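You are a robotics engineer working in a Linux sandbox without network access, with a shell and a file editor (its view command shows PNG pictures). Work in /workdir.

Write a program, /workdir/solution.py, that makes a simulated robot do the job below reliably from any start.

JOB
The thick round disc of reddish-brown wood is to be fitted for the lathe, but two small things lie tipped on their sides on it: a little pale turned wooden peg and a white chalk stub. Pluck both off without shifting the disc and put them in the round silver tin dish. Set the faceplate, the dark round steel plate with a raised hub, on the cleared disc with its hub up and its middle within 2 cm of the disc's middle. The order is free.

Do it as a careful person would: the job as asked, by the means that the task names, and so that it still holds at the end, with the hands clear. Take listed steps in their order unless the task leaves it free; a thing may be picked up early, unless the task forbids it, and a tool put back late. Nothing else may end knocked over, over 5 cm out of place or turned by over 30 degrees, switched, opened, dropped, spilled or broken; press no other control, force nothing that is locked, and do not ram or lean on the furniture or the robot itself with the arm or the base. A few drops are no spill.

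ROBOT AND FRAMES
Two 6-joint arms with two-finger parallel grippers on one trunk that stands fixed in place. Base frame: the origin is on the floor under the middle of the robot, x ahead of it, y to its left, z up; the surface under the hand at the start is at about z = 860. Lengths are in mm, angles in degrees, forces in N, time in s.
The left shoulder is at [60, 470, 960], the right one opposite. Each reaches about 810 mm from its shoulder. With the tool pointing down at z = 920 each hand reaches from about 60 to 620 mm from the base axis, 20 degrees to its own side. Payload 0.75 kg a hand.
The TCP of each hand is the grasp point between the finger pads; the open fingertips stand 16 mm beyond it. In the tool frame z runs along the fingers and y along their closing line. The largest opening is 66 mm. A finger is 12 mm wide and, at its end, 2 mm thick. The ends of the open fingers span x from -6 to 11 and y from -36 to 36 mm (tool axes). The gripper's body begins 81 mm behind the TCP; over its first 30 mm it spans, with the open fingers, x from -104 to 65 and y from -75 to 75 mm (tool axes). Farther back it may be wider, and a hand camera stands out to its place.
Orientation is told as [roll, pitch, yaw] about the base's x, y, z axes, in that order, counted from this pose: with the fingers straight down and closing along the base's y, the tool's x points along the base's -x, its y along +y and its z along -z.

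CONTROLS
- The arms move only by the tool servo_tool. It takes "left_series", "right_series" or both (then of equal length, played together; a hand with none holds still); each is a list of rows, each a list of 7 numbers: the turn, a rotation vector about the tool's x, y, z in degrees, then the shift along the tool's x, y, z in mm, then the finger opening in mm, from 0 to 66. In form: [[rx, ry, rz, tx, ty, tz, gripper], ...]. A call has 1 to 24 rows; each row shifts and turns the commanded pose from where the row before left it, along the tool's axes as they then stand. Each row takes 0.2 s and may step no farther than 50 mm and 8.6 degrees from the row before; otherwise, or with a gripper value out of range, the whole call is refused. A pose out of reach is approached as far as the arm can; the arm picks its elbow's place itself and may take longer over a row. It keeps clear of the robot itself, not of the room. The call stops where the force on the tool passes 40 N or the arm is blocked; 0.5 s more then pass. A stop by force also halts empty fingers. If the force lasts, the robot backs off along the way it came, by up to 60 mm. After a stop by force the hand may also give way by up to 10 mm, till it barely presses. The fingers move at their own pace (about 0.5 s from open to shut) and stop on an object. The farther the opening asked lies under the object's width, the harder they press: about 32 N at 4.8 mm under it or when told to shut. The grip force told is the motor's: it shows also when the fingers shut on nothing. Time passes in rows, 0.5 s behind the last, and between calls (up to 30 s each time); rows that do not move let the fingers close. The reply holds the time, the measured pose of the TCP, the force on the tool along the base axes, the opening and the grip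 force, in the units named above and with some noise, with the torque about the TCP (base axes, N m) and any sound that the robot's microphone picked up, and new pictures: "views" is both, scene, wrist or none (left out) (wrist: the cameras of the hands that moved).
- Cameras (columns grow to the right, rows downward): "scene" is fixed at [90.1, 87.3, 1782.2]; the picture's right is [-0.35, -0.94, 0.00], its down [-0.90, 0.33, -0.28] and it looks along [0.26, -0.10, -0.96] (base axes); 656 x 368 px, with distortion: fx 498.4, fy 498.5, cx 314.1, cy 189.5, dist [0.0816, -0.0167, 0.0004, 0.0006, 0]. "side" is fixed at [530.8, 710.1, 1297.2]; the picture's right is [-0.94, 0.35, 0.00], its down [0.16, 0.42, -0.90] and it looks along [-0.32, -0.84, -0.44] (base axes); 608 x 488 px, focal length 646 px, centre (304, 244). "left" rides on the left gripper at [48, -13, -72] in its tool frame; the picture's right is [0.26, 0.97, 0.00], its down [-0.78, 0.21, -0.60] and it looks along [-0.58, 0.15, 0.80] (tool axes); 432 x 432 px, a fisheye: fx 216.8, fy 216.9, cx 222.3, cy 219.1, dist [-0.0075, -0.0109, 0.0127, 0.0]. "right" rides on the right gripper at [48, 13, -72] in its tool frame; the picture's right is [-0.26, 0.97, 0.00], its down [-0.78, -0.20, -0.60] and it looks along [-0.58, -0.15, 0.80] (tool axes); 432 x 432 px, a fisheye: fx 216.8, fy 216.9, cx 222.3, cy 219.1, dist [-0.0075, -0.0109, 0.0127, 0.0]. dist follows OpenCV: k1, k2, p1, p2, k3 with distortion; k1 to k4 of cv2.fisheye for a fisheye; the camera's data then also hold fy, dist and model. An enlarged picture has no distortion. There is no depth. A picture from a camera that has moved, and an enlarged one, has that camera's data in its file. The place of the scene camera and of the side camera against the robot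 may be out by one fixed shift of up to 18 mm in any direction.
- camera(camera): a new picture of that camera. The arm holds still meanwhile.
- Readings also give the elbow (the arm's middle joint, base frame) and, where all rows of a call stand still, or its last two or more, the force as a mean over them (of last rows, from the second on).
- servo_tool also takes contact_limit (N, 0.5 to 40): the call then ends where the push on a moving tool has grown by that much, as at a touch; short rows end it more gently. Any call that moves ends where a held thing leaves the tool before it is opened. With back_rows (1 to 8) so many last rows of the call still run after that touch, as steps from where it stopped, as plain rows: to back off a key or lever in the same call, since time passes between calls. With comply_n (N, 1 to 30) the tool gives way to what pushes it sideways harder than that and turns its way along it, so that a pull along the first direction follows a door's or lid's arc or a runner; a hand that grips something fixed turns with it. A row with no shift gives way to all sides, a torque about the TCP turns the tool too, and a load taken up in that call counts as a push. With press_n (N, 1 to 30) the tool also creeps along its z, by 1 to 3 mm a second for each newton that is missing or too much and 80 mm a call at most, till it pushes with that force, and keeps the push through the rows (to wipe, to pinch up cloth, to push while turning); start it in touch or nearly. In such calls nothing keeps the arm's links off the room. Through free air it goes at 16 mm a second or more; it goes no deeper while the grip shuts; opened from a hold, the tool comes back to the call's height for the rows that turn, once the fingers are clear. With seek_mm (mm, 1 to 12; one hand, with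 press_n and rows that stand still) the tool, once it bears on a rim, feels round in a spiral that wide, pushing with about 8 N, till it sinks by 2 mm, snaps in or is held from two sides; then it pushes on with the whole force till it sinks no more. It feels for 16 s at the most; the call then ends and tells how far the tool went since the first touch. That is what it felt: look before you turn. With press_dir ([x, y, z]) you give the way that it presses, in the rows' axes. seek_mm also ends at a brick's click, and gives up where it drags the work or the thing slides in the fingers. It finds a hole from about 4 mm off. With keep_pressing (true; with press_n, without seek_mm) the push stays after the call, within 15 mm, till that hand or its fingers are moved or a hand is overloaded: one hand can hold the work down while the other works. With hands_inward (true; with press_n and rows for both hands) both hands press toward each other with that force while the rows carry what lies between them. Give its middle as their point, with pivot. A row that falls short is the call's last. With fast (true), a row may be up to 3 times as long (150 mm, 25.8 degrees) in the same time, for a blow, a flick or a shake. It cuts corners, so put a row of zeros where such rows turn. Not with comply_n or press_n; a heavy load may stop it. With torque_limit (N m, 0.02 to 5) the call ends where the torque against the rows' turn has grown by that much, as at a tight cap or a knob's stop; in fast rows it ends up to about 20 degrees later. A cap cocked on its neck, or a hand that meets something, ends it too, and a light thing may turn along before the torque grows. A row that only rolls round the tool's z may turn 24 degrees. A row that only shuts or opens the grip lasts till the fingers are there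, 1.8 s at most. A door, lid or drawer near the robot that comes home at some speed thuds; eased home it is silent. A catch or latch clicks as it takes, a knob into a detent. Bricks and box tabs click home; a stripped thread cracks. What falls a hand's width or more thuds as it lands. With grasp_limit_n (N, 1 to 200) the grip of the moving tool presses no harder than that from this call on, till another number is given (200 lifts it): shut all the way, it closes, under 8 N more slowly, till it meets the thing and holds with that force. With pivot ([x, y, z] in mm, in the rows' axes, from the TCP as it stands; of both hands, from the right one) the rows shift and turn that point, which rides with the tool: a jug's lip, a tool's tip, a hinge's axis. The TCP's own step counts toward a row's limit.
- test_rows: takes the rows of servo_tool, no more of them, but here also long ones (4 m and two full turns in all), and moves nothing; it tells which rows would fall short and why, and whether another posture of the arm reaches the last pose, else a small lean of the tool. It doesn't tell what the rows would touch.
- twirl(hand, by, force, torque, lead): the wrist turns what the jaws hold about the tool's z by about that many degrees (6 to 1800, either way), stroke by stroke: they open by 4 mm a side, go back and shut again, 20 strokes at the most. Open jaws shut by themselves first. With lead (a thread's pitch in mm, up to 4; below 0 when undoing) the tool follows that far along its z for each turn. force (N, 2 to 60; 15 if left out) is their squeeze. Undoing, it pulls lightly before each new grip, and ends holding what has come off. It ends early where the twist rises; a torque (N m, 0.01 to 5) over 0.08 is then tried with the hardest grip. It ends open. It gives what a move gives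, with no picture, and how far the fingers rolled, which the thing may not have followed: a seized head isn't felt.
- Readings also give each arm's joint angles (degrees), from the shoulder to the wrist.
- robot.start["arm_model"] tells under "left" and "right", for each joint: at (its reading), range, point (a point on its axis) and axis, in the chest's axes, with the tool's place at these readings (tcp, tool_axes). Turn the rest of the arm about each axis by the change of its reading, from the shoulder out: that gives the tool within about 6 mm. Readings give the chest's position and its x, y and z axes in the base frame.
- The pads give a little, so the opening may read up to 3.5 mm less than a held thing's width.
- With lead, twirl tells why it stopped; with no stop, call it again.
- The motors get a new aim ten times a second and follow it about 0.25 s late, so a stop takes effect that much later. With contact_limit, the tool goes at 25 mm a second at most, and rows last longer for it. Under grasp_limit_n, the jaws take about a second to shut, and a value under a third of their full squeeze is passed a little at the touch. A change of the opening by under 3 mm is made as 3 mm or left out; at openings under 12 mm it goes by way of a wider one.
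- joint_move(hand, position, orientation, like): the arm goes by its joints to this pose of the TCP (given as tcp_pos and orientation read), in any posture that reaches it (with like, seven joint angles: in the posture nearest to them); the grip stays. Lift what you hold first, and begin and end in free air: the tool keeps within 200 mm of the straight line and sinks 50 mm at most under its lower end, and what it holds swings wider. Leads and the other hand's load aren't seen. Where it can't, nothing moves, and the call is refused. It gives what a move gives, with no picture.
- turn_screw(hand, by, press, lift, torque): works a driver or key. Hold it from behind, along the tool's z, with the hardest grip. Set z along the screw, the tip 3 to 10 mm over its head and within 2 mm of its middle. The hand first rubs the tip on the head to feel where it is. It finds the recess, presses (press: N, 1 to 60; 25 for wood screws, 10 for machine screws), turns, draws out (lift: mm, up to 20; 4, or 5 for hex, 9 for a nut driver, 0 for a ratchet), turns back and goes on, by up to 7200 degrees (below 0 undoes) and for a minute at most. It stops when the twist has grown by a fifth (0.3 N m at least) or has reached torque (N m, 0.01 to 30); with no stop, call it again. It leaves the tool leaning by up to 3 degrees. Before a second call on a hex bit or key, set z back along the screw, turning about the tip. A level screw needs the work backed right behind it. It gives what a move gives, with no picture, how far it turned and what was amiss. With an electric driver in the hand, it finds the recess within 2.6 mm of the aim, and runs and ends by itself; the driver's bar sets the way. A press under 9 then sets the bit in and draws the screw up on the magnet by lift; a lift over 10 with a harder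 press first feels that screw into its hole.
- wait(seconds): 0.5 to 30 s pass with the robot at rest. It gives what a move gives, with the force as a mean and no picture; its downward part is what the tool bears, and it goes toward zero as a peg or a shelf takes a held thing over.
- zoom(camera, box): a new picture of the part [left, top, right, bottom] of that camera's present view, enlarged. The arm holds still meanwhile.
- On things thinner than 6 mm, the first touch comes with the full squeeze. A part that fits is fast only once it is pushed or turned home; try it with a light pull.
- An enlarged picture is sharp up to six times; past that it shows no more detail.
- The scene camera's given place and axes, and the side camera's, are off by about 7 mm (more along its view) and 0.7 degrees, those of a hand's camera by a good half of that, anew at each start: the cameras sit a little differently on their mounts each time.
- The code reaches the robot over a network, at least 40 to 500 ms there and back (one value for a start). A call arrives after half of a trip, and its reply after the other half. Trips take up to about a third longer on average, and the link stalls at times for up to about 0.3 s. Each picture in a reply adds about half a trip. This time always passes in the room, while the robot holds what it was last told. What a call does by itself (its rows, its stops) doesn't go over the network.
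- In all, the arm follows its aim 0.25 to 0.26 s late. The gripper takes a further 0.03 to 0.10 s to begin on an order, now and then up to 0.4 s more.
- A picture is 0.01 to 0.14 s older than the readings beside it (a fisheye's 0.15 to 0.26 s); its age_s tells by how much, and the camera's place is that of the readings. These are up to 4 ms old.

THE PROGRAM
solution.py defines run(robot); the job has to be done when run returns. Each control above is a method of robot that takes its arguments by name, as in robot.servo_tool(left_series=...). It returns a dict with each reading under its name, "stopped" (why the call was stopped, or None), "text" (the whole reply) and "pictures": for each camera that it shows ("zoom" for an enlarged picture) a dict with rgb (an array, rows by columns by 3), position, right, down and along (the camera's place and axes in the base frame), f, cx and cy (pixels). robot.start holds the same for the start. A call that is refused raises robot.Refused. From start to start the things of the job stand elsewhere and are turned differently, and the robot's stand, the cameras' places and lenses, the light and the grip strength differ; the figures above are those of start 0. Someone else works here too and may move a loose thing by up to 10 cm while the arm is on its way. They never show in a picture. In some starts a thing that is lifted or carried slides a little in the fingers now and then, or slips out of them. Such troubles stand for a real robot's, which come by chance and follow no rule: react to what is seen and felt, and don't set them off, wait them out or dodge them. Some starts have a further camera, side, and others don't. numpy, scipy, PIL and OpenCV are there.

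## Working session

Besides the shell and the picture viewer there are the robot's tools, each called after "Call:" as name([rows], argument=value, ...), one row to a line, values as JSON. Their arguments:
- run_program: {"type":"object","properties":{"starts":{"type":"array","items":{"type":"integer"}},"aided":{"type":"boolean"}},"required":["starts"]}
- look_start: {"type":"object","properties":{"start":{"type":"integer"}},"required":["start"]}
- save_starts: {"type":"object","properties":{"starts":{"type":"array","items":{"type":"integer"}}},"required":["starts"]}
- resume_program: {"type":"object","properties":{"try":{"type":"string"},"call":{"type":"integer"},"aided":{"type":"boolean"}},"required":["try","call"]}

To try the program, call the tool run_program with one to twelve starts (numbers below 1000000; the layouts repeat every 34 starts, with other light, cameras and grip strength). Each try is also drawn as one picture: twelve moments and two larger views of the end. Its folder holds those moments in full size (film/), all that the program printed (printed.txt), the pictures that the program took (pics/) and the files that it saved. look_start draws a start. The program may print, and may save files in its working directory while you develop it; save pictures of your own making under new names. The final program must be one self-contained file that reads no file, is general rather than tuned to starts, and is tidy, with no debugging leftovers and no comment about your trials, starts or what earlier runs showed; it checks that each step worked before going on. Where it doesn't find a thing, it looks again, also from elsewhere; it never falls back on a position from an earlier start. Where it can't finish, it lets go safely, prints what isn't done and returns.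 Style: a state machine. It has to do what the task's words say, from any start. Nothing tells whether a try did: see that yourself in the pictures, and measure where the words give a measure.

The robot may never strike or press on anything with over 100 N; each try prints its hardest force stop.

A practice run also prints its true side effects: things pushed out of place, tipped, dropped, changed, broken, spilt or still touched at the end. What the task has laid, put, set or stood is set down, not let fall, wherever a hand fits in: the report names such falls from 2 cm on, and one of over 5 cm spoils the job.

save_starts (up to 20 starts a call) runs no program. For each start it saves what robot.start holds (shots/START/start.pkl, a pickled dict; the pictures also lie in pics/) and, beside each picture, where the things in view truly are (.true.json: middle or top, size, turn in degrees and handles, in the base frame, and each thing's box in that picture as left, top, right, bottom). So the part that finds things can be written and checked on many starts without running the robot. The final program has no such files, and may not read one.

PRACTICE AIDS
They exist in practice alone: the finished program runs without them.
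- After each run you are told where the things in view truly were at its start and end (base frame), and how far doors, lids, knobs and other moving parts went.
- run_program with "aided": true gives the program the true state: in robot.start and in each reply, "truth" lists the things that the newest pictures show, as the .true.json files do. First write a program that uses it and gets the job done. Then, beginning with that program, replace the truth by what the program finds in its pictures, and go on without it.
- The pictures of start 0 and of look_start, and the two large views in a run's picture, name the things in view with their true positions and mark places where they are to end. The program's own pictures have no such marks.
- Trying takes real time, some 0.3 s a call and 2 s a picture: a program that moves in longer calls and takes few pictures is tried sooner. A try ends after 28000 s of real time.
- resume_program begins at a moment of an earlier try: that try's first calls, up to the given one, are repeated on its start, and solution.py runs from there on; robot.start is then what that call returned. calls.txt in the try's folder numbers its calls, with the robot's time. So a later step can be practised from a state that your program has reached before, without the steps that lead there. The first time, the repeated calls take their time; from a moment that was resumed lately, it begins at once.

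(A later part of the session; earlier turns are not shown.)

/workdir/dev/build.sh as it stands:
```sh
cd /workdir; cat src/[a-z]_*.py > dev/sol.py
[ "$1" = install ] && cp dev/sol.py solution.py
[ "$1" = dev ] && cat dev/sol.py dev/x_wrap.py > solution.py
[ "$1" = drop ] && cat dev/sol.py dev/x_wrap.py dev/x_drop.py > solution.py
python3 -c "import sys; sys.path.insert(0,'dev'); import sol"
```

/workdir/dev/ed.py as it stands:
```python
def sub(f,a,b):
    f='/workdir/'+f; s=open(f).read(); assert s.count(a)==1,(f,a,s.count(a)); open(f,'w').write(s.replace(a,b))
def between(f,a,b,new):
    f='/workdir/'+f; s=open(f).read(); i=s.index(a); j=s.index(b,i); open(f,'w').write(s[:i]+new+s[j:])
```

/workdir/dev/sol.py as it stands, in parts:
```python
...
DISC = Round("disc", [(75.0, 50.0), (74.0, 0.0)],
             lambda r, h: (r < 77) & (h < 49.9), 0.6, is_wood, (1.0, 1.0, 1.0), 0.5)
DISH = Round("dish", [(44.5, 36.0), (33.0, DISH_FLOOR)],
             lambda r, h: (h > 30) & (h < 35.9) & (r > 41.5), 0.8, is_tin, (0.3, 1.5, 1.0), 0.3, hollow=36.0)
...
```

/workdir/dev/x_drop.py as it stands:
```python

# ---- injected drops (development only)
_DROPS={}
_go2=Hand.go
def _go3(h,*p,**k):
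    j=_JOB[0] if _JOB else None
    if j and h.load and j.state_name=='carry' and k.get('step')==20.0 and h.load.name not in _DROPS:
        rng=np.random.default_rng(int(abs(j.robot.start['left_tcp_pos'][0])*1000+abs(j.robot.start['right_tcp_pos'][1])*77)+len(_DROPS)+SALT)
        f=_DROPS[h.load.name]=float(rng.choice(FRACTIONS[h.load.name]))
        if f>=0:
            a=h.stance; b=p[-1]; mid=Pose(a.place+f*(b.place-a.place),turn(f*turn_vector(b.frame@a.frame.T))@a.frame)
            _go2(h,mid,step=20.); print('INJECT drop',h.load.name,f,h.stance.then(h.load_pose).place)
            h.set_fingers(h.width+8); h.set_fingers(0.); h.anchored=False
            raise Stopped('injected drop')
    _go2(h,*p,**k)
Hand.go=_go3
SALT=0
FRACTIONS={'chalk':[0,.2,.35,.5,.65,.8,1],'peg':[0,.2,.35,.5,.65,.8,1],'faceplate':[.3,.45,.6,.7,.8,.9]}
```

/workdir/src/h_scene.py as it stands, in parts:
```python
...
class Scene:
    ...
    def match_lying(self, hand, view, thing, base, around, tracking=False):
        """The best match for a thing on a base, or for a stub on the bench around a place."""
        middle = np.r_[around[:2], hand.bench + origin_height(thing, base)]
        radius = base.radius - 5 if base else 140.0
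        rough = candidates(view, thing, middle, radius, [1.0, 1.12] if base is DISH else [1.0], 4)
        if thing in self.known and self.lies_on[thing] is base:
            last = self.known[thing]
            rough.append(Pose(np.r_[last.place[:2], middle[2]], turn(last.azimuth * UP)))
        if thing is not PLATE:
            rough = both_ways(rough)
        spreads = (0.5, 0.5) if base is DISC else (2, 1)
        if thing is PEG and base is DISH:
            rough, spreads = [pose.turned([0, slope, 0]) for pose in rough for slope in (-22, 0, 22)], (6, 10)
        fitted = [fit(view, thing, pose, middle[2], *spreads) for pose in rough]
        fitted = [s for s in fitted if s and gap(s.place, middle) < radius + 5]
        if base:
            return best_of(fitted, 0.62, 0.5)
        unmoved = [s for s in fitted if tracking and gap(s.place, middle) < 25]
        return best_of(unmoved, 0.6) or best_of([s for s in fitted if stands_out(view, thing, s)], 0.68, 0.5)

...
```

Call:
run_program(starts=[26,27,28,29,30,31], aided=true)

```text
start 26: the program ran to its end; ended at 320 s after 157 calls; force stops 0; side effects: faceplate tipped; lathe faceplate was let fall 3 cm into its place; picture: runs/015_start26/film.png
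truly, at the start (base frame, mm): small turned peg middle [400.0, 49.0, 922.0], turned -90.0 degrees; tin dish middle [287.0, -142.0, 878.0], turned 62.0 degrees; chalk stub middle [335.0, 50.0, 920.0], turned -90.0 degrees; lathe faceplate middle [366.0, 354.0, 874.0], turned -13.0 degrees; cherry bowl blank middle [370.0, 50.0, 885.0], turned -90.0 degrees; speed dial middle [532.0, 444.0, 967.0], turned to 0.0 degrees (shut 0.0, open 270.0); maple blank middle [600.0, -30.0, 880.0], turned 2.0 degrees; cherry blank middle [605.0, -105.0, 880.0], turned -3.0 degrees; pencil middle [600.0, -180.0, 864.0], turned -5.0 degrees; lathe switch middle [538.0, 491.0, 965.0], turned to -16.0 degrees (shut -16.0, open 16.0); spindle gouge middle [711.0, 187.0, 877.0], turned -1.0 degrees; parting tool middle [711.0, 119.0, 877.0], turned 1.0 degrees; sliding caliper middle [564.0, -330.0, 863.0], turned 90.0 degrees
truly, at the end (base frame, mm): small turned peg middle [344.0, -217.0, 888.0], turned -62.0 degrees; tin dish middle [334.0, -215.0, 878.0], turned 56.0 degrees; chalk stub middle [322.0, -221.0, 873.0], turned 107.0 degrees; lathe faceplate middle [369.0, 145.0, 902.0], turned -30.0 degrees; cherry bowl blank middle [369.0, 50.0, 885.0], turned -90.0 degrees; speed dial middle [532.0, 444.0, 967.0], turned to 0.0 degrees (shut 0.0, open 270.0); lathe switch middle [538.0, 491.0, 965.0], turned to -16.0 degrees (shut -16.0, open 16.0); caliper slider middle [555.0, -391.0, 864.0], slid to -0.0 (shut 0.0, open 120.0); tailstock screw handwheel middle [650.0, 560.0, 1129.0], turned to -0.0 degrees (shut 0.0, open 360.0); clump of shavings before the tailstock middle [558.0, 628.0, 869.0], turned -90.0 degrees; sliding caliper middle [564.0, -330.0, 863.0], turned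 90.0 degrees; tool rest base lever middle [554.0, 789.0, 1000.0], turned to -0.0 degrees (shut 0.0, open 60.0); tailstock middle [655.0, 666.0, 1068.0], slid to 0.0 (shut 0.0, open 200.0); tool rest post lever middle [587.0, 776.0, 1060.0], turned to 0.0 degrees (shut 0.0, open 70.0); half-inch copper pipe middle [615.0, -345.0, 868.0], turned -89.0 degrees; clump of shavings on the lathe bed by the tailstoc middle [619.0, 759.0, 1014.0], turned -90.0 degrees
truly, parts that move: speed dial turns from 0 (shut) to 270 (open) degrees: 0 at the start, 0 to 0 on the way, 0 at the end; lathe switch turns from -16 (shut) to 16 (open) degrees: -16 at the start, -16 to -16 on the way, -16 at the end; caliper slider slides from 0 (shut) to 120 (open) mm: -0 at the start, -0 to -0 on the way, -0 at the end; tailstock screw handwheel turns from 0 (shut) to 360 (open) degrees: -0 at the start, -0 to -0 on the way, -0 at the end; tool rest base lever turns from 0 (shut) to 60 (open) degrees: -0 at the start, -0 to -0 on the way, -0 at the end; tailstock slides from 0 (shut) to 200 (open) mm: 0 at the start, 0 to 0 on the way, 0 at the end; tool rest post lever turns from 0 (shut) to 70 (open) degrees: 0 at the start, 0 to 0 on the way, 0 at the end; tailstock lever turns from 0 (shut) to 60 (open) degrees: -0 at the start, -0 to -0 on the way, -0 at the end
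INJECT drop chalk 0.2 [321.8  11.4 970.1]
In state carry: injected drop
INJECT drop peg 0.2 [390.8  -1.7 947.4]
In state carry: injected drop
INJECT drop faceplate 0.7 [368.  142.4 929.2]
In state carry: injected drop
The faceplate is nowhere to be seen.
Not done: the faceplate was not seen in its place at the disc.

start 27: the program ran to its end; ended at 310 s after 156 calls; force stops 0; side effects: none; picture: runs/015_start27/film.png
truly, at the start (base frame, mm): small turned peg middle [400.0, 49.0, 922.0], turned -90.0 degrees; tin dish middle [315.0, -247.0, 878.0], turned -62.0 degrees; chalk stub middle [335.0, 50.0, 920.0], turned -90.0 degrees; lathe faceplate middle [319.0, 244.0, 874.0], turned 63.0 degrees; cherry bowl blank middle [370.0, 50.0, 885.0], turned -90.0 degrees; maple blank middle [600.0, -30.0, 880.0], turned 2.0 degrees; cherry blank middle [605.0, -105.0, 880.0], turned -3.0 degrees; pencil middle [600.0, -180.0, 864.0], turned -5.0 degrees; spindle gouge middle [711.0, 187.0, 877.0], turned -1.0 degrees; sliding caliper middle [564.0, -330.0, 863.0], turned 90.0 degrees; parting tool middle [711.0, 119.0, 877.0], turned 1.0 degrees
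truly, at the end (base frame, mm): small turned peg middle [322.0, -252.0, 888.0], turned -79.0 degrees; tin dish middle [312.0, -247.0, 878.0], turned -61.0 degrees; chalk stub middle [299.0, -253.0, 874.0], turned -63.0 degrees; lathe faceplate middle [369.0, 48.0, 924.0], turned 21.0 degrees; cherry bowl blank middle [370.0, 50.0, 885.0], turned -90.0 degrees; caliper slider middle [555.0, -391.0, 864.0], slid to -0.0 (shut 0.0, open 120.0); sliding caliper middle [564.0, -330.0, 863.0], turned 90.0 degrees; half-inch copper pipe middle [615.0, -345.0, 868.0], turned -89.0 degrees
truly, parts that move: caliper slider slides from 0 (shut) to 120 (open) mm: -0 at the start, -0 to -0 on the way, -0 at the end; tool rest base lever turns from 0 (shut) to 60 (open) degrees: -0 at the start, -0 to -0 on the way, -0 at the end; tailstock slides from 0 (shut) to 200 (open) mm: 0 at the start, 0 to 0 on the way, 0 at the end; speed dial turns from 0 (shut) to 270 (open) degrees: 0 at the start, 0 to 0 on the way, 0 at the end; lathe switch turns from -16 (shut) to 16 (open) degrees: -16 at the start, -16 to -16 on the way, -16 at the end; tailstock screw handwheel turns from 0 (shut) to 360 (open) degrees: -0 at the start, -0 to -0 on the way, -0 at the end
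INJECT drop chalk 0.5 [ 318.4 -107.1  981.7]
In state carry: injected drop
INJECT drop peg 0.5 [ 357.1 -101.2  957. ]
In state carry: injected drop
In state carry: stopped in row 7 (left hand): the held thing left the tool; the commanded pose is now the measured one
INJECT drop faceplate 0.3 [345.1 190.  927.8]
In state carry: injected drop

start 28: the program ran to its end; ended at 236 s after 142 calls; force stops 0; side effects: none; picture: runs/015_start28/film.png
truly, at the start (base frame, mm): small turned peg middle [450.0, 49.0, 922.0], turned -90.0 degrees; tin dish middle [426.0, -208.0, 878.0], turned -46.0 degrees; chalk stub middle [385.0, 50.0, 920.0], turned -90.0 degrees; lathe faceplate middle [351.0, 337.0, 874.0], turned 136.0 degrees; cherry bowl blank middle [420.0, 50.0, 885.0], turned -90.0 degrees; speed dial middle [582.0, 444.0, 967.0], turned to 0.0 degrees (shut 0.0, open 270.0); maple blank middle [650.0, -30.0, 880.0], turned 2.0 degrees; cherry blank middle [655.0, -105.0, 880.0], turned -3.0 degrees; pencil middle [650.0, -180.0, 864.0], turned -5.0 degrees; lathe switch middle [587.0, 492.0, 965.0], turned to -16.0 degrees (shut -16.0, open 16.0)
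truly, at the end (base frame, mm): small turned peg middle [434.0, -213.0, 888.0], turned -83.0 degrees; tin dish middle [426.0, -207.0, 878.0], turned -45.0 degrees; chalk stub middle [411.0, -209.0, 874.0], turned -79.0 degrees; lathe faceplate middle [419.0, 49.0, 924.0], turned 107.0 degrees; cherry bowl blank middle [420.0, 50.0, 885.0], turned -90.0 degrees; speed dial middle [582.0, 444.0, 967.0], turned to 0.0 degrees (shut 0.0, open 270.0); lathe switch middle [587.0, 492.0, 965.0], turned to -16.0 degrees (shut -16.0, open 16.0); caliper slider middle [606.0, -391.0, 864.0], slid to -0.0 (shut 0.0, open 120.0); clump of shavings before the tailstock middle [608.0, 628.0, 869.0], turned -90.0 degrees; sliding caliper middle [614.0, -330.0, 863.0], turned 90.0 degrees; tailstock screw handwheel middle [699.0, 560.0, 1129.0], turned to -0.0 degrees (shut 0.0, open 360.0); tool rest base lever middle [604.0, 789.0, 1000.0], turned to -0.0 degrees (shut 0.0, open 60.0)
truly, parts that move: speed dial turns from 0 (shut) to 270 (open) degrees: 0 at the start, 0 to 0 on the way, 0 at the end; lathe switch turns from -16 (shut) to 16 (open) degrees: -16 at the start, -16 to -16 on the way, -16 at the end; caliper slider slides from 0 (shut) to 120 (open) mm: -0 at the start, -0 to -0 on the way, -0 at the end; tailstock screw handwheel turns from 0 (shut) to 360 (open) degrees: -0 at the start, -0 to -0 on the way, -0 at the end; tool rest base lever turns from 0 (shut) to 60 (open) degrees: -0 at the start, -0 to -0 on the way, -0 at the end
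INJECT drop chalk 0.0 [383.2  47.5 960.9]
In state carry: injected drop
INJECT drop peg 0.5 [441.8 -79.6 946.6]
In state carry: injected drop
INJECT drop faceplate 0.6 [398.2 169.  927.5]
In state carry: injected drop

start 29: the program ran to its end; ended at 172 s after 102 calls; force stops 0; side effects: none; picture: runs/015_start29/film.png
truly, at the start (base frame, mm): small turned peg middle [400.0, -51.0, 922.0], turned -90.0 degrees; tin dish middle [379.0, -212.0, 878.0], turned 142.0 degrees; chalk stub middle [335.0, -50.0, 920.0], turned -90.0 degrees; lathe faceplate middle [326.0, 117.0, 874.0], turned -27.0 degrees; cherry bowl blank middle [370.0, -50.0, 885.0], turned -90.0 degrees; maple blank middle [600.0, -130.0, 880.0], turned 2.0 degrees; cherry blank middle [605.0, -205.0, 880.0], turned -3.0 degrees; speed dial middle [532.0, 344.0, 967.0], turned to 0.0 degrees (shut 0.0, open 270.0); pencil middle [600.0, -280.0, 864.0], turned -5.0 degrees; lathe switch middle [538.0, 391.0, 965.0], turned to -16.0 degrees (shut -16.0, open 16.0); sliding caliper middle [564.0, -430.0, 863.0], turned 90.0 degrees
truly, at the end (base frame, mm): small turned peg middle [386.0, -206.0, 889.0], turned -78.0 degrees; tin dish middle [379.0, -212.0, 878.0], turned 142.0 degrees; chalk stub middle [366.0, -214.0, 874.0], turned -83.0 degrees; lathe faceplate middle [373.0, -48.0, 924.0], turned -66.0 degrees; cherry bowl blank middle [370.0, -50.0, 885.0], turned -90.0 degrees; lathe switch middle [538.0, 391.0, 965.0], turned to -16.0 degrees (shut -16.0, open 16.0); speed dial middle [532.0, 344.0, 967.0], turned to 0.0 degrees (shut 0.0, open 270.0); tool rest base lever middle [554.0, 689.0, 1000.0], turned to -0.0 degrees (shut 0.0, open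 60.0); clump of shavings before the tailstock middle [558.0, 528.0, 869.0], turned -90.0 degrees; caliper slider middle [555.0, -491.0, 864.0], slid to -0.0 (shut 0.0, open 120.0); sliding caliper middle [564.0, -430.0, 863.0], turned 90.0 degrees; tailstock screw handwheel middle [650.0, 460.0, 1129.0], turned to -0.0 degrees (shut 0.0, open 360.0); tailstock middle [655.0, 566.0, 1068.0], slid to 0.0 (shut 0.0, open 200.0); half-inch copper pipe middle [615.0, -445.0, 868.0], turned -89.0 degrees; clump of shavings before the tool rest middle [545.0, 738.0, 868.0], turned -90.0 degrees; tailstock lever middle [716.0, 544.0, 1045.0], turned to -0.0 degrees (shut 0.0, open 60.0)
truly, parts that move: speed dial turns from 0 (shut) to 270 (open) degrees: 0 at the start, 0 to 0 on the way, 0 at the end; lathe switch turns from -16 (shut) to 16 (open) degrees: -16 at the start, -16 to -16 on the way, -16 at the end; caliper slider slides from 0 (shut) to 120 (open) mm: -0 at the start, -0 to -0 on the way, -0 at the end; tool rest base lever turns from 0 (shut) to 60 (open) degrees: -0 at the start, -0 to -0 on the way, -0 at the end; tailstock screw handwheel turns from 0 (shut) to 360 (open) degrees: -0 at the start, -0 to -0 on the way, -0 at the end; tailstock slides from 0 (shut) to 200 (open) mm: 0 at the start, 0 to 0 on the way, 0 at the end; tailstock lever turns from 0 (shut) to 60 (open) degrees: -0 at the start, -0 to -0 on the way, -0 at the end; tool rest post lever turns from 0 (shut) to 70 (open) degrees: 0 at the start, 0 to 0 on the way, 0 at the end
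INJECT drop chalk 0.0 [341.2 -58.5 969.9]
In state carry: injected drop
INJECT drop peg 0.5 [ 393.  -139.9  956.1]
In state carry: injected drop
INJECT drop faceplate 0.8 [361.7 -21.5 925. ]
In state carry: injected drop

start 30: the program ran to its end; ended at 238 s after 142 calls; force stops 0; side effects: none; picture: runs/015_start30/film.png
truly, at the start (base frame, mm): small turned peg middle [400.0, 49.0, 922.0], turned -90.0 degrees; tin dish middle [319.0, -154.0, 878.0], turned 39.0 degrees; chalk stub middle [335.0, 50.0, 920.0], turned -90.0 degrees; lathe faceplate middle [369.0, 342.0, 874.0], turned -81.0 degrees; cherry bowl blank middle [370.0, 50.0, 885.0], turned -90.0 degrees; speed dial middle [532.0, 444.0, 967.0], turned to 0.0 degrees (shut 0.0, open 270.0); maple blank middle [600.0, -30.0, 880.0], turned 2.0 degrees; cherry blank middle [605.0, -105.0, 880.0], turned -3.0 degrees; pencil middle [600.0, -180.0, 864.0], turned -5.0 degrees; lathe switch middle [537.0, 492.0, 965.0], turned to -16.0 degrees (shut -16.0, open 16.0); spindle gouge middle [711.0, 187.0, 877.0], turned -1.0 degrees
truly, at the end (base frame, mm): small turned peg middle [327.0, -159.0, 888.0], turned -81.0 degrees; tin dish middle [319.0, -154.0, 878.0], turned 39.0 degrees; chalk stub middle [305.0, -158.0, 874.0], turned -73.0 degrees; lathe faceplate middle [372.0, 48.0, 924.0], turned -148.0 degrees; cherry bowl blank middle [370.0, 50.0, 885.0], turned -90.0 degrees; speed dial middle [532.0, 444.0, 967.0], turned to 0.0 degrees (shut 0.0, open 270.0); lathe switch middle [537.0, 492.0, 965.0], turned to -16.0 degrees (shut -16.0, open 16.0); caliper slider middle [556.0, -391.0, 864.0], slid to -0.0 (shut 0.0, open 120.0); clump of shavings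 before the tailstock middle [558.0, 628.0, 869.0], turned -90.0 degrees; sliding caliper middle [564.0, -330.0, 863.0], turned 90.0 degrees; tool rest base lever middle [554.0, 789.0, 1000.0], turned to -0.0 degrees (shut 0.0, open 60.0); half-inch copper pipe middle [615.0, -345.0, 868.0], turned -89.0 degrees
truly, parts that move: speed dial turns from 0 (shut) to 270 (open) degrees: 0 at the start, 0 to 0 on the way, 0 at the end; lathe switch turns from -16 (shut) to 16 (open) degrees: -16 at the start, -16 to -16 on the way, -16 at the end; caliper slider slides from 0 (shut) to 120 (open) mm: -0 at the start, -0 to -0 on the way, -0 at the end; tool rest base lever turns from 0 (shut) to 60 (open) degrees: -0 at the start, -0 to -0 on the way, -0 at the end; tailstock screw handwheel turns from 0 (shut) to 360 (open) degrees: -0 at the start, -0 to -0 on the way, -0 at the end; tailstock slides from 0 (shut) to 200 (open) mm: 0 at the start, 0 to 0 on the way, 0 at the end; tool rest post lever turns from 0 (shut) to 70 (open) degrees: 0 at the start, 0 to 0 on the way, 0 at the end
INJECT drop chalk 0.0 [330.9  47.1 969.1]
In state carry: injected drop
INJECT drop peg 0.8 [ 343.6 -115.5  960. ]
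In state carry: injected drop
INJECT drop faceplate 0.45 [362.2 208.8 929.5]
In state carry: injected drop

start 31: the program ran to its end; ended at 491 s after 257 calls; force stops 0; side effects: chalk stub broken; picture: runs/015_start31/film.png
truly, at the start (base frame, mm): small turned peg middle [400.0, -1.0, 922.0], turned -90.0 degrees; tin dish middle [360.0, -251.0, 878.0], turned 92.0 degrees; chalk stub middle [335.0, 0.0, 920.0], turned -90.0 degrees; lathe faceplate middle [417.0, 307.0, 874.0], turned -98.0 degrees; cherry bowl blank middle [370.0, 0.0, 885.0], turned -90.0 degrees; speed dial middle [532.0, 394.0, 967.0], turned to 0.0 degrees (shut 0.0, open 270.0); lathe switch middle [538.0, 441.0, 965.0], turned to -16.0 degrees (shut -16.0, open 16.0); maple blank middle [600.0, -80.0, 880.0], turned 2.0 degrees; cherry blank middle [605.0, -155.0, 880.0], turned -3.0 degrees; spindle gouge middle [711.0, 137.0, 877.0], turned -1.0 degrees; pencil middle [600.0, -230.0, 864.0], turned -5.0 degrees; parting tool middle [711.0, 69.0, 877.0], turned 1.0 degrees
truly, at the end (base frame, mm): small turned peg middle [351.0, -253.0, 888.0], turned -114.0 degrees; tin dish middle [360.0, -251.0, 878.0], turned 92.0 degrees; chalk stub middle [7656.0, 940.0, -60000.0], turned -144.0 degrees; lathe faceplate middle [371.0, 0.0, 924.0], turned -162.0 degrees; cherry bowl blank middle [370.0, 0.0, 885.0], turned -90.0 degrees; lathe switch middle [538.0, 441.0, 965.0], turned to -16.0 degrees (shut -16.0, open 16.0); speed dial middle [532.0, 394.0, 967.0], turned to 0.0 degrees (shut 0.0, open 270.0); caliper slider middle [555.0, -441.0, 864.0], slid to -0.0 (shut 0.0, open 120.0); clump of shavings before the tailstock middle [558.0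, 578.0, 869.0], turned -90.0 degrees; sliding caliper middle [564.0, -380.0, 863.0], turned 90.0 degrees; tool rest base lever middle [554.0, 739.0, 1000.0], turned to -0.0 degrees (shut 0.0, open 60.0); tailstock screw handwheel middle [650.0, 510.0, 1129.0], turned to -0.0 degrees (shut 0.0, open 360.0); tool rest post lever middle [587.0, 726.0, 1060.0], turned to 0.0 degrees (shut 0.0, open 70.0); tailstock middle [655.0, 616.0, 1068.0], slid to 0.0 (shut 0.0, open 200.0); clump of shavings on the lathe bed by the tailstoc middle [619.0, 709.0, 1014.0], turned -90.0 degrees; tool rest middle [601.0, 754.0, 1104.0], turned to -0.0 degrees (shut -60.0, open 60.0)
truly, parts that move: speed dial turns from 0 (shut) to 270 (open) degrees: 0 at the start, 0 to 0 on the way, 0 at the end; lathe switch turns from -16 (shut) to 16 (open) degrees: -16 at the start, -16 to -16 on the way, -16 at the end; tool rest base lever turns from 0 (shut) to 60 (open) degrees: -0 at the start, -0 to -0 on the way, -0 at the end; tailstock screw handwheel turns from 0 (shut) to 360 (open) degrees: -0 at the start, -0 to -0 on the way, -0 at the end; tool rest post lever turns from 0 (shut) to 70 (open) degrees: 0 at the start, 0 to 0 on the way, 0 at the end; tailstock slides from 0 (shut) to 200 (open) mm: 0 at the start, 0 to 0 on the way, 0 at the end; tool rest turns from -60 (shut) to 60 (open) degrees: -0 at the start, -0 to -0 on the way, -0 at the end; caliper slider slides from 0 (shut) to 120 (open) mm: -0 at the start, -0 to -0 on the way, -0 at the end
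INJECT drop chalk 0.8 [ 333.9 -218.9  970.4]
In state carry: injected drop
In state find: the chalk is not seen where it was expected
In state find: the chalk is not seen where it was expected
In state find: the chalk is not seen where it was expected
In state find: the chalk is not seen where it was expected
In state find: the chalk is not seen where it was expected
In state find: the chalk is not seen where it was expected
In state find: the chalk is not seen where it was expected
In state find: the chalk is not seen where it was expected
In state find: the chalk is not seen where it was expected
INJECT drop peg 0.0 [396.5   4.8 940.7]
In state carry: injected drop
INJECT drop faceplate 0.45 [394.1 175.5 929.5]
In state carry: injected drop
In state reach: the faceplate has moved
Not done: the chalk was not seen in its place at the dish.
```

```bash
cd /workdir; sed -n 1,200p runs/015_start31/trace.txt | cut -c1-170 | sed -n 14,75p; echo; grep -n "TRUE dish" -B8 -A8 runs/015_start26/trace.txt | cut -c1-170 | head -70
```

```text
  miss [ 0.2 -0.7  1.7] F [3.3 4.6 6.4] az 89 lean 15
  17 see disc 0.93/0.69 [369.9   2.8 905.7] d [-0.1  2.8] bench 855.7 w 50.0 lv [2.9 3. ]
  17 see chalk 0.91/0.91 on disc [335.2   2.8 915.9] d [0.2 2.8] az 89 off [-34.7  -0.   10.2]
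[17] grasp chalk right t=29 w=50.0
[18] carry chalk right t=32 w=19.0
!! INJECT drop chalk 0.8 [ 333.9 -218.9  970.4]
!! In state carry: injected drop
[22] recover chalk right t=40 w=0.0
[25] search chalk right t=44 w=10.0
  28 see dish 0.95/1.00 [ 359.2 -253.5  898.2] d [-0.8 -2.5] bench 862.2 w 66.0 lv [2.4 3. ]
  28 MISS chalk on dish
  28 MISS chalk on None
  30 see disc 0.90/0.49 [375.8  -2.8 912.4] d [ 5.8 -2.8] bench 862.4 w 66.0 lv [2.4 2.1]
  30 see dish 0.89/0.94 [ 357.8 -249.4  898.5] d [-2.2  1.6] bench 862.5 w 66.0 lv [2.6 3. ]
  30 see chalk 0.64/0.67 on disc [407.2  17.3 922.8] d [-7248.8  -922.7] az 91 off [31.4 20.2 10.4]
  30 MISS chalk on dish
  30 MISS chalk on None
[30] choose chalk right t=53 w=66.0
[30] find chalk right t=53 w=66.0
  32 see disc 0.92/0.92 [373.4   3.2 908.8] d [3.4 3.2] bench 858.8 w 66.0 lv [2.4 1.7]
  32 see peg 0.94/0.94 on disc [403.5   3.2 921.1] d [3.5 4.2] az 87 off [30.  -0.  12.3]
  32 see disc 0.93/0.93 [374.1   2.8 908.6] d [4.1 2.8] bench 858.6 w 66.0 lv [2.2 1.5]
  32 MISS chalk on disc
!! In state find: the chalk is not seen where it was expected
[32] recover chalk right t=58 w=66.0
[33] search chalk right t=60 w=66.0
  36 see disc 0.95/0.88 [374.3  -0.4 910.3] d [ 4.3 -0.4] bench 860.3 w 66.0 lv [ 2.8 -2.9]
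  36 MISS chalk on disc
  36 MISS chalk on None
  38 see disc 0.95/0.75 [382.4  -0.7 911.2] d [12.4 -0.7] bench 861.2 w 66.0 lv [ 2.6 -2.8]
  38 MISS chalk on disc
  38 MISS chalk on None
  40 see disc 0.77/0.50 [369.1   4.5 916.4] d [-0.9  4.5] bench 866.4 w 66.0 lv [ 4.9 -1.1]
  40 MISS chalk on disc
  40 MISS chalk on None
  43 see disc 0.93/0.79 [375.4   3.  908.9] d [5.4 3. ] bench 858.9 w 66.0 lv [2.7 1.9]
  43 MISS chalk on disc
  43 MISS chalk on None
  46 MISS disc
  46 MISS chalk on None
  49 see dish 1.00/0.38 [ 360.6 -243.   893.3] d [0.6 8. ] bench 857.3 w 66.0 lv [4.3 1.4]
  49 see disc 0.95/0.57 [377.9   3.8 908. ] d [7.9 3.8] bench 858.0 w 66.0 lv [3.2 1.1]
  49 MISS chalk on dish
  49 MISS chalk on disc
  49 MISS chalk on None
  51 see dish 0.94/0.99 [ 358.4 -247.3  896.3] d [-1.6  3.7] bench 860.3 w 66.0 lv [3.4 2.8]
  51 see disc 0.91/0.72 [377.4  -0.8 909.9] d [ 7.4 -0.8] bench 859.9 w 66.0 lv [2.5 2.5]
  51 MISS chalk on dish
  51 MISS chalk on disc
  51 MISS chalk on None
  53 see dish 0.97/0.90 [ 360.  -253.   897.1] d [-0. -2.] bench 861.1 w 66.0 lv [2.1 2.1]
  53 MISS chalk on dish
  53 MISS chalk on None
  55 see dish 0.95/1.00 [ 360.  -256.1  897.3] d [-0.  -5.1] bench 861.3 w 66.0 lv [2.5 2.7]
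  55 see chalk 0.64/0.64 on dish [ 394.5 -281.5  875.4] d [-7261.5 -1221.5] az -152 off [ 34.5 -25.4 -21.9]
  55 MISS chalk on None
[55] choose chalk right t=117 w=66.0
[55] find chalk right t=117 w=66.0
  57 MISS disc
  57 see dish 0.87/0.86 [ 360.1 -254.   896.5] d [ 0.1 -3. ] bench 860.5 w 66.0 lv [2.5 2.2]
  57 MISS chalk on dish
!! In state find: the chalk is not seen where it was expected

30-  32 see disc 0.88/0.58 [375.4  38.4 912.6] d [  6.4 -11.6] bench 862.6 w 65.8 lv [ 0.3 -0.1]
31-  32 see dish 0.94/1.00 [ 282.4 -145.4  897.4] d [-4.6 -3.4] bench 861.4 w 65.8 lv [0.1 0. ]
32-  32 see chalk 0.71/0.71 on None [251.4 -56.3 872.3] d [ 1.4 -4.3] az 98 off 
33-[32] reach chalk right t=66 w=65.8
34-  plan right az 98 lean 15 side 0 along 0 open 50.0
35-  34 see disc 0.94/0.47 [376.3  42.7 908.8] d [ 7.3 -7.3] bench 858.8 w 49.9 lv [ 0.6 -0.3]
36-  34 see dish 1.00/0.62 [ 282.8 -143.4  895. ] d [-4.2 -1.4] bench 859.0 w 49.9 lv [ 1.1 -0.2]
37-  34 see chalk 0.96/0.96 on None [250.4 -52.  869.2] d [ 0.4 -0. ] az -70 off 
38:  TRUE dish [ 287. -142.  878.] -> [ 334. -215.  878.] 56.0
39-  36 see disc 1.00/0.33 [376.9  44.7 908.4] d [ 7.9 -5.3] bench 858.4 w 49.9 lv [ 0.7 -0.4]
40-  36 MISS dish
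41-  36 see chalk 0.91/0.91 on None [249.9 -52.9 868.9] d [-0.1 -0.9] az -69 off 
42-  miss [-1.2  0.4  0.6] F [2.1 2.5 6.1] az 111 lean 15
43-  39 MISS disc
44-  39 MISS dish
45-  39 see chalk 0.89/0.89 on None [249.4 -52.1 868. ] d [-0.6 -0.1] az -68 off 
46-[39] grasp chalk right t=82 w=49.9
```

View /workdir/runs/015_start31/film.png

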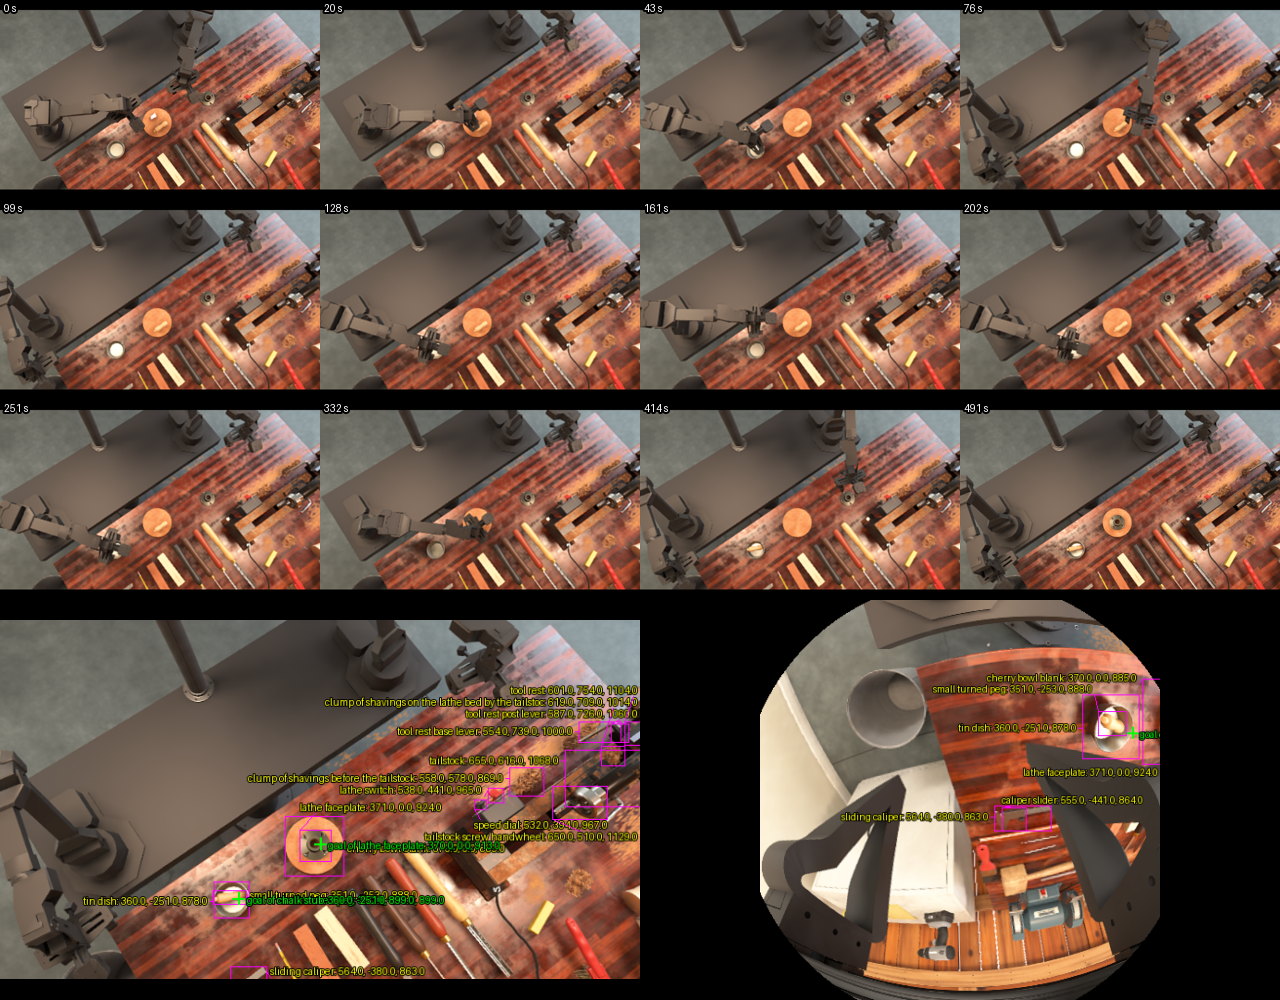

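```bash
cd /workdir; cat > /tmp/e3.py <<'EOF'
import sys; sys.path.insert(0,'/workdir/dev')
from ed import *
sub('src/h_scene.py','radius = base.radius - 5 if base else 140.0','radius = {DISC: 70.0, DISH: 28.0, None: 140.0}[base]')
EOF
python3 /tmp/e3.py; sh dev/build.sh dev; python3 dev/stats.py '015_*' | grep -v "MISS \|start31" | cut -c1-170 | head -90
```

```text
015_start26 carry:chalk !! INJECT drop chalk 0.2 [321.8  11.4 970.1]
015_start26 carry:chalk !! In state carry: injected drop
015_start26 carry:peg !! INJECT drop peg 0.2 [390.8  -1.7 947.4]
015_start26 carry:peg !! In state carry: injected drop
015_start26 carry:faceplate !! INJECT drop faceplate 0.7 [368.  142.4 929.2]
015_start26 carry:faceplate !! In state carry: injected drop
015_start26 search:faceplate !! The faceplate is nowhere to be seen.
015_start26 finish:faceplate !! Not done: the faceplate was not seen in its place at the disc.
015_start27 carry:chalk !! INJECT drop chalk 0.5 [ 318.4 -107.1  981.7]
015_start27 carry:chalk !! In state carry: injected drop
015_start27 carry:peg !! INJECT drop peg 0.5 [ 357.1 -101.2  957. ]
015_start27 carry:peg !! In state carry: injected drop
015_start27 carry:faceplate !! In state carry: stopped in row 7 (left hand): the held thing left the tool; the commanded pose is now the measured one
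015_start27 carry:faceplate !! INJECT drop faceplate 0.3 [345.1 190.  927.8]
015_start27 carry:faceplate !! In state carry: injected drop
015_start28 carry:chalk !! INJECT drop chalk 0.0 [383.2  47.5 960.9]
015_start28 carry:chalk !! In state carry: injected drop
015_start28 carry:peg !! INJECT drop peg 0.5 [441.8 -79.6 946.6]
015_start28 carry:peg !! In state carry: injected drop
015_start28 carry:faceplate !! INJECT drop faceplate 0.6 [398.2 169.  927.5]
015_start28 carry:faceplate !! In state carry: injected drop
015_start29 carry:chalk !! INJECT drop chalk 0.0 [341.2 -58.5 969.9]
015_start29 carry:chalk !! In state carry: injected drop
015_start29 carry:peg !! INJECT drop peg 0.5 [ 393.  -139.9  956.1]
015_start29 carry:peg !! In state carry: injected drop
015_start29 carry:faceplate !! INJECT drop faceplate 0.8 [361.7 -21.5 925. ]
015_start29 carry:faceplate !! In state carry: injected drop
015_start30 carry:chalk !! INJECT drop chalk 0.0 [330.9  47.1 969.1]
015_start30 carry:chalk !! In state carry: injected drop
015_start30 carry:peg !! INJECT drop peg 0.8 [ 343.6 -115.5  960. ]
015_start30 carry:peg !! In state carry: injected drop
015_start30 carry:faceplate !! INJECT drop faceplate 0.45 [362.2 208.8 929.5]
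015_start30 carry:faceplate !! In state carry: injected drop
MISSV lower:chalk 5 min [-1.1 -1.2 -0.5  0.7 -1.4  5.1] max [-0.6  0.3  0.6  2.   2.9  6.8]
MISSV lower:faceplate 5 min [ -4.3   0.4 -14.6   0.8 -17.5   3. ] max [ 0.6  2.3 -3.1 11.  -2.2  9.7]
MISSV lower:peg 5 min [-1.1 -1.6 -1.6  1.5  1.4  5.6] max [0.8 0.1 1.3 2.7 3.  8. ]
MISSV reach:chalk 11 min [ -1.4  -1.   -1.6  -8.2 -10.6   1.3] max [1.9 0.5 1.7 3.4 4.6 7.4]
MISSV reach:faceplate 11 min [ -0.9  -1.3  -1.5 -10.7  -3.2   1. ] max [0.6 1.1 1.  2.8 8.5 7.8]
MISSV reach:peg 11 min [ -0.9  -1.2  -2.1 -21.4 -21.5  -2.4] max [1.3 0.5 2.6 3.2 2.3 6.2]
OFF chalk max xy 11.0 z -22.9 -21.4
OFF faceplate max xy 3.5 z 6.9 7.3
OFF peg max xy 9.8 z -8.5 -1.7
carry:chalk dish                       n=  5 sup min 0.86 (start30) med 0.96 seen min 0.69
carry:faceplate disc                   n=  5 sup min 0.91 (start27) med 1.00 seen min 0.42
carry:peg dish                         n=  5 sup min 0.86 (start26) med 0.86 seen min 0.35
confirm:chalk chalk on dish            n=  5 sup min 0.75 (start26) med 0.75 seen min 0.75
confirm:chalk dish                     n=  5 sup min 0.93 (start30) med 0.95 seen min 0.99
confirm:faceplate disc                 n=  5 sup min 0.93 (start28) med 0.94 seen min 0.93
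confirm:faceplate faceplate on disc    n=  5 sup min 0.78 (start28) med 0.83 seen min 0.70
confirm:peg dish                       n=  5 sup min 0.76 (start26) med 0.79 seen min 0.74
confirm:peg peg on dish                n=  5 sup min 0.85 (start26) med 0.92 seen min 0.85
find:chalk chalk on None               n=  2 sup min 0.71 (start26) med 0.77 seen min 0.71
find:chalk chalk on disc               n=  9 sup min 0.81 (start28) med 0.83 seen min 0.81
find:chalk disc                        n= 23 sup min 0.87 (start27) med 0.96 seen min 0.47
find:chalk peg on disc                 n= 11 sup min 0.77 (start27) med 0.88 seen min 0.77
find:faceplate faceplate               n= 11 sup min 0.71 (start26) med 0.94 seen min 0.92
find:peg disc                          n= 10 sup min 0.91 (start30) med 0.94 seen min 0.42
find:peg dish                          n=  2 sup min 0.92 (start28) med 0.96 seen min 0.57
find:peg peg on None                   n=  3 sup min 0.83 (start30) med 0.87 seen min 0.83
find:peg peg on disc                   n=  8 sup min 0.88 (start26) med 0.89 seen min 0.88
lower:chalk dish                       n= 10 sup min 0.90 (start27) med 0.94 seen min 0.57
lower:faceplate disc                   n= 10 sup min 0.93 (start28) med 0.98 seen min 0.50
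lower:peg dish                         n= 10 sup min 0.84 (start26) med 0.93 seen min 0.32
reach:chalk chalk on None              n=  6 sup min 0.85 (start27) med 0.88 seen min 0.85
reach:chalk chalk on disc              n= 27 sup min 0.81 (start29) med 0.87 seen min 0.81
reach:chalk disc                       n= 29 sup min 0.80 (start30) med 0.95 seen min 0.33
reach:chalk dish                       n=  4 sup min 0.81 (start27) med 0.86 seen min 0.32
reach:peg disc                         n= 32 sup min 0.72 (start30) med 0.89 seen min 0.25
reach:peg dish                         n=  2 sup min 1.00 (start27) med 1.00 seen min 0.35
reach:peg peg on None                  n=  9 sup min 0.94 (start28) med 0.96 seen min 0.80
reach:peg peg on disc                  n= 24 sup min 0.74 (start28) med 0.86 seen min 0.74
search:chalk chalk on None             n=  2 sup min 0.72 (start26) med 0.75 seen min 0.72
search:faceplate disc                  n= 15 sup min 0.75 (start26) med 0.85 seen min 0.46
search:faceplate faceplate             n=  5 sup min 0.86 (start28) med 0.92 seen min 0.94
search:peg disc                        n=  6 sup min 0.87 (start30) med 0.94 seen min 0.47
search:peg dish                        n=  4 sup min 0.85 (start29) med 0.92 seen min 0.40
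search:peg peg on None                 n=  3 sup min 0.75 (start27) med 0.86 seen min 0.75
search:peg peg on disc                 n=  2 sup min 0.85 (start26) med 0.92 seen min 0.85
search:peg peg on dish                 n=  1 sup min 0.87 (start29) med 0.87 seen min 0.87
```

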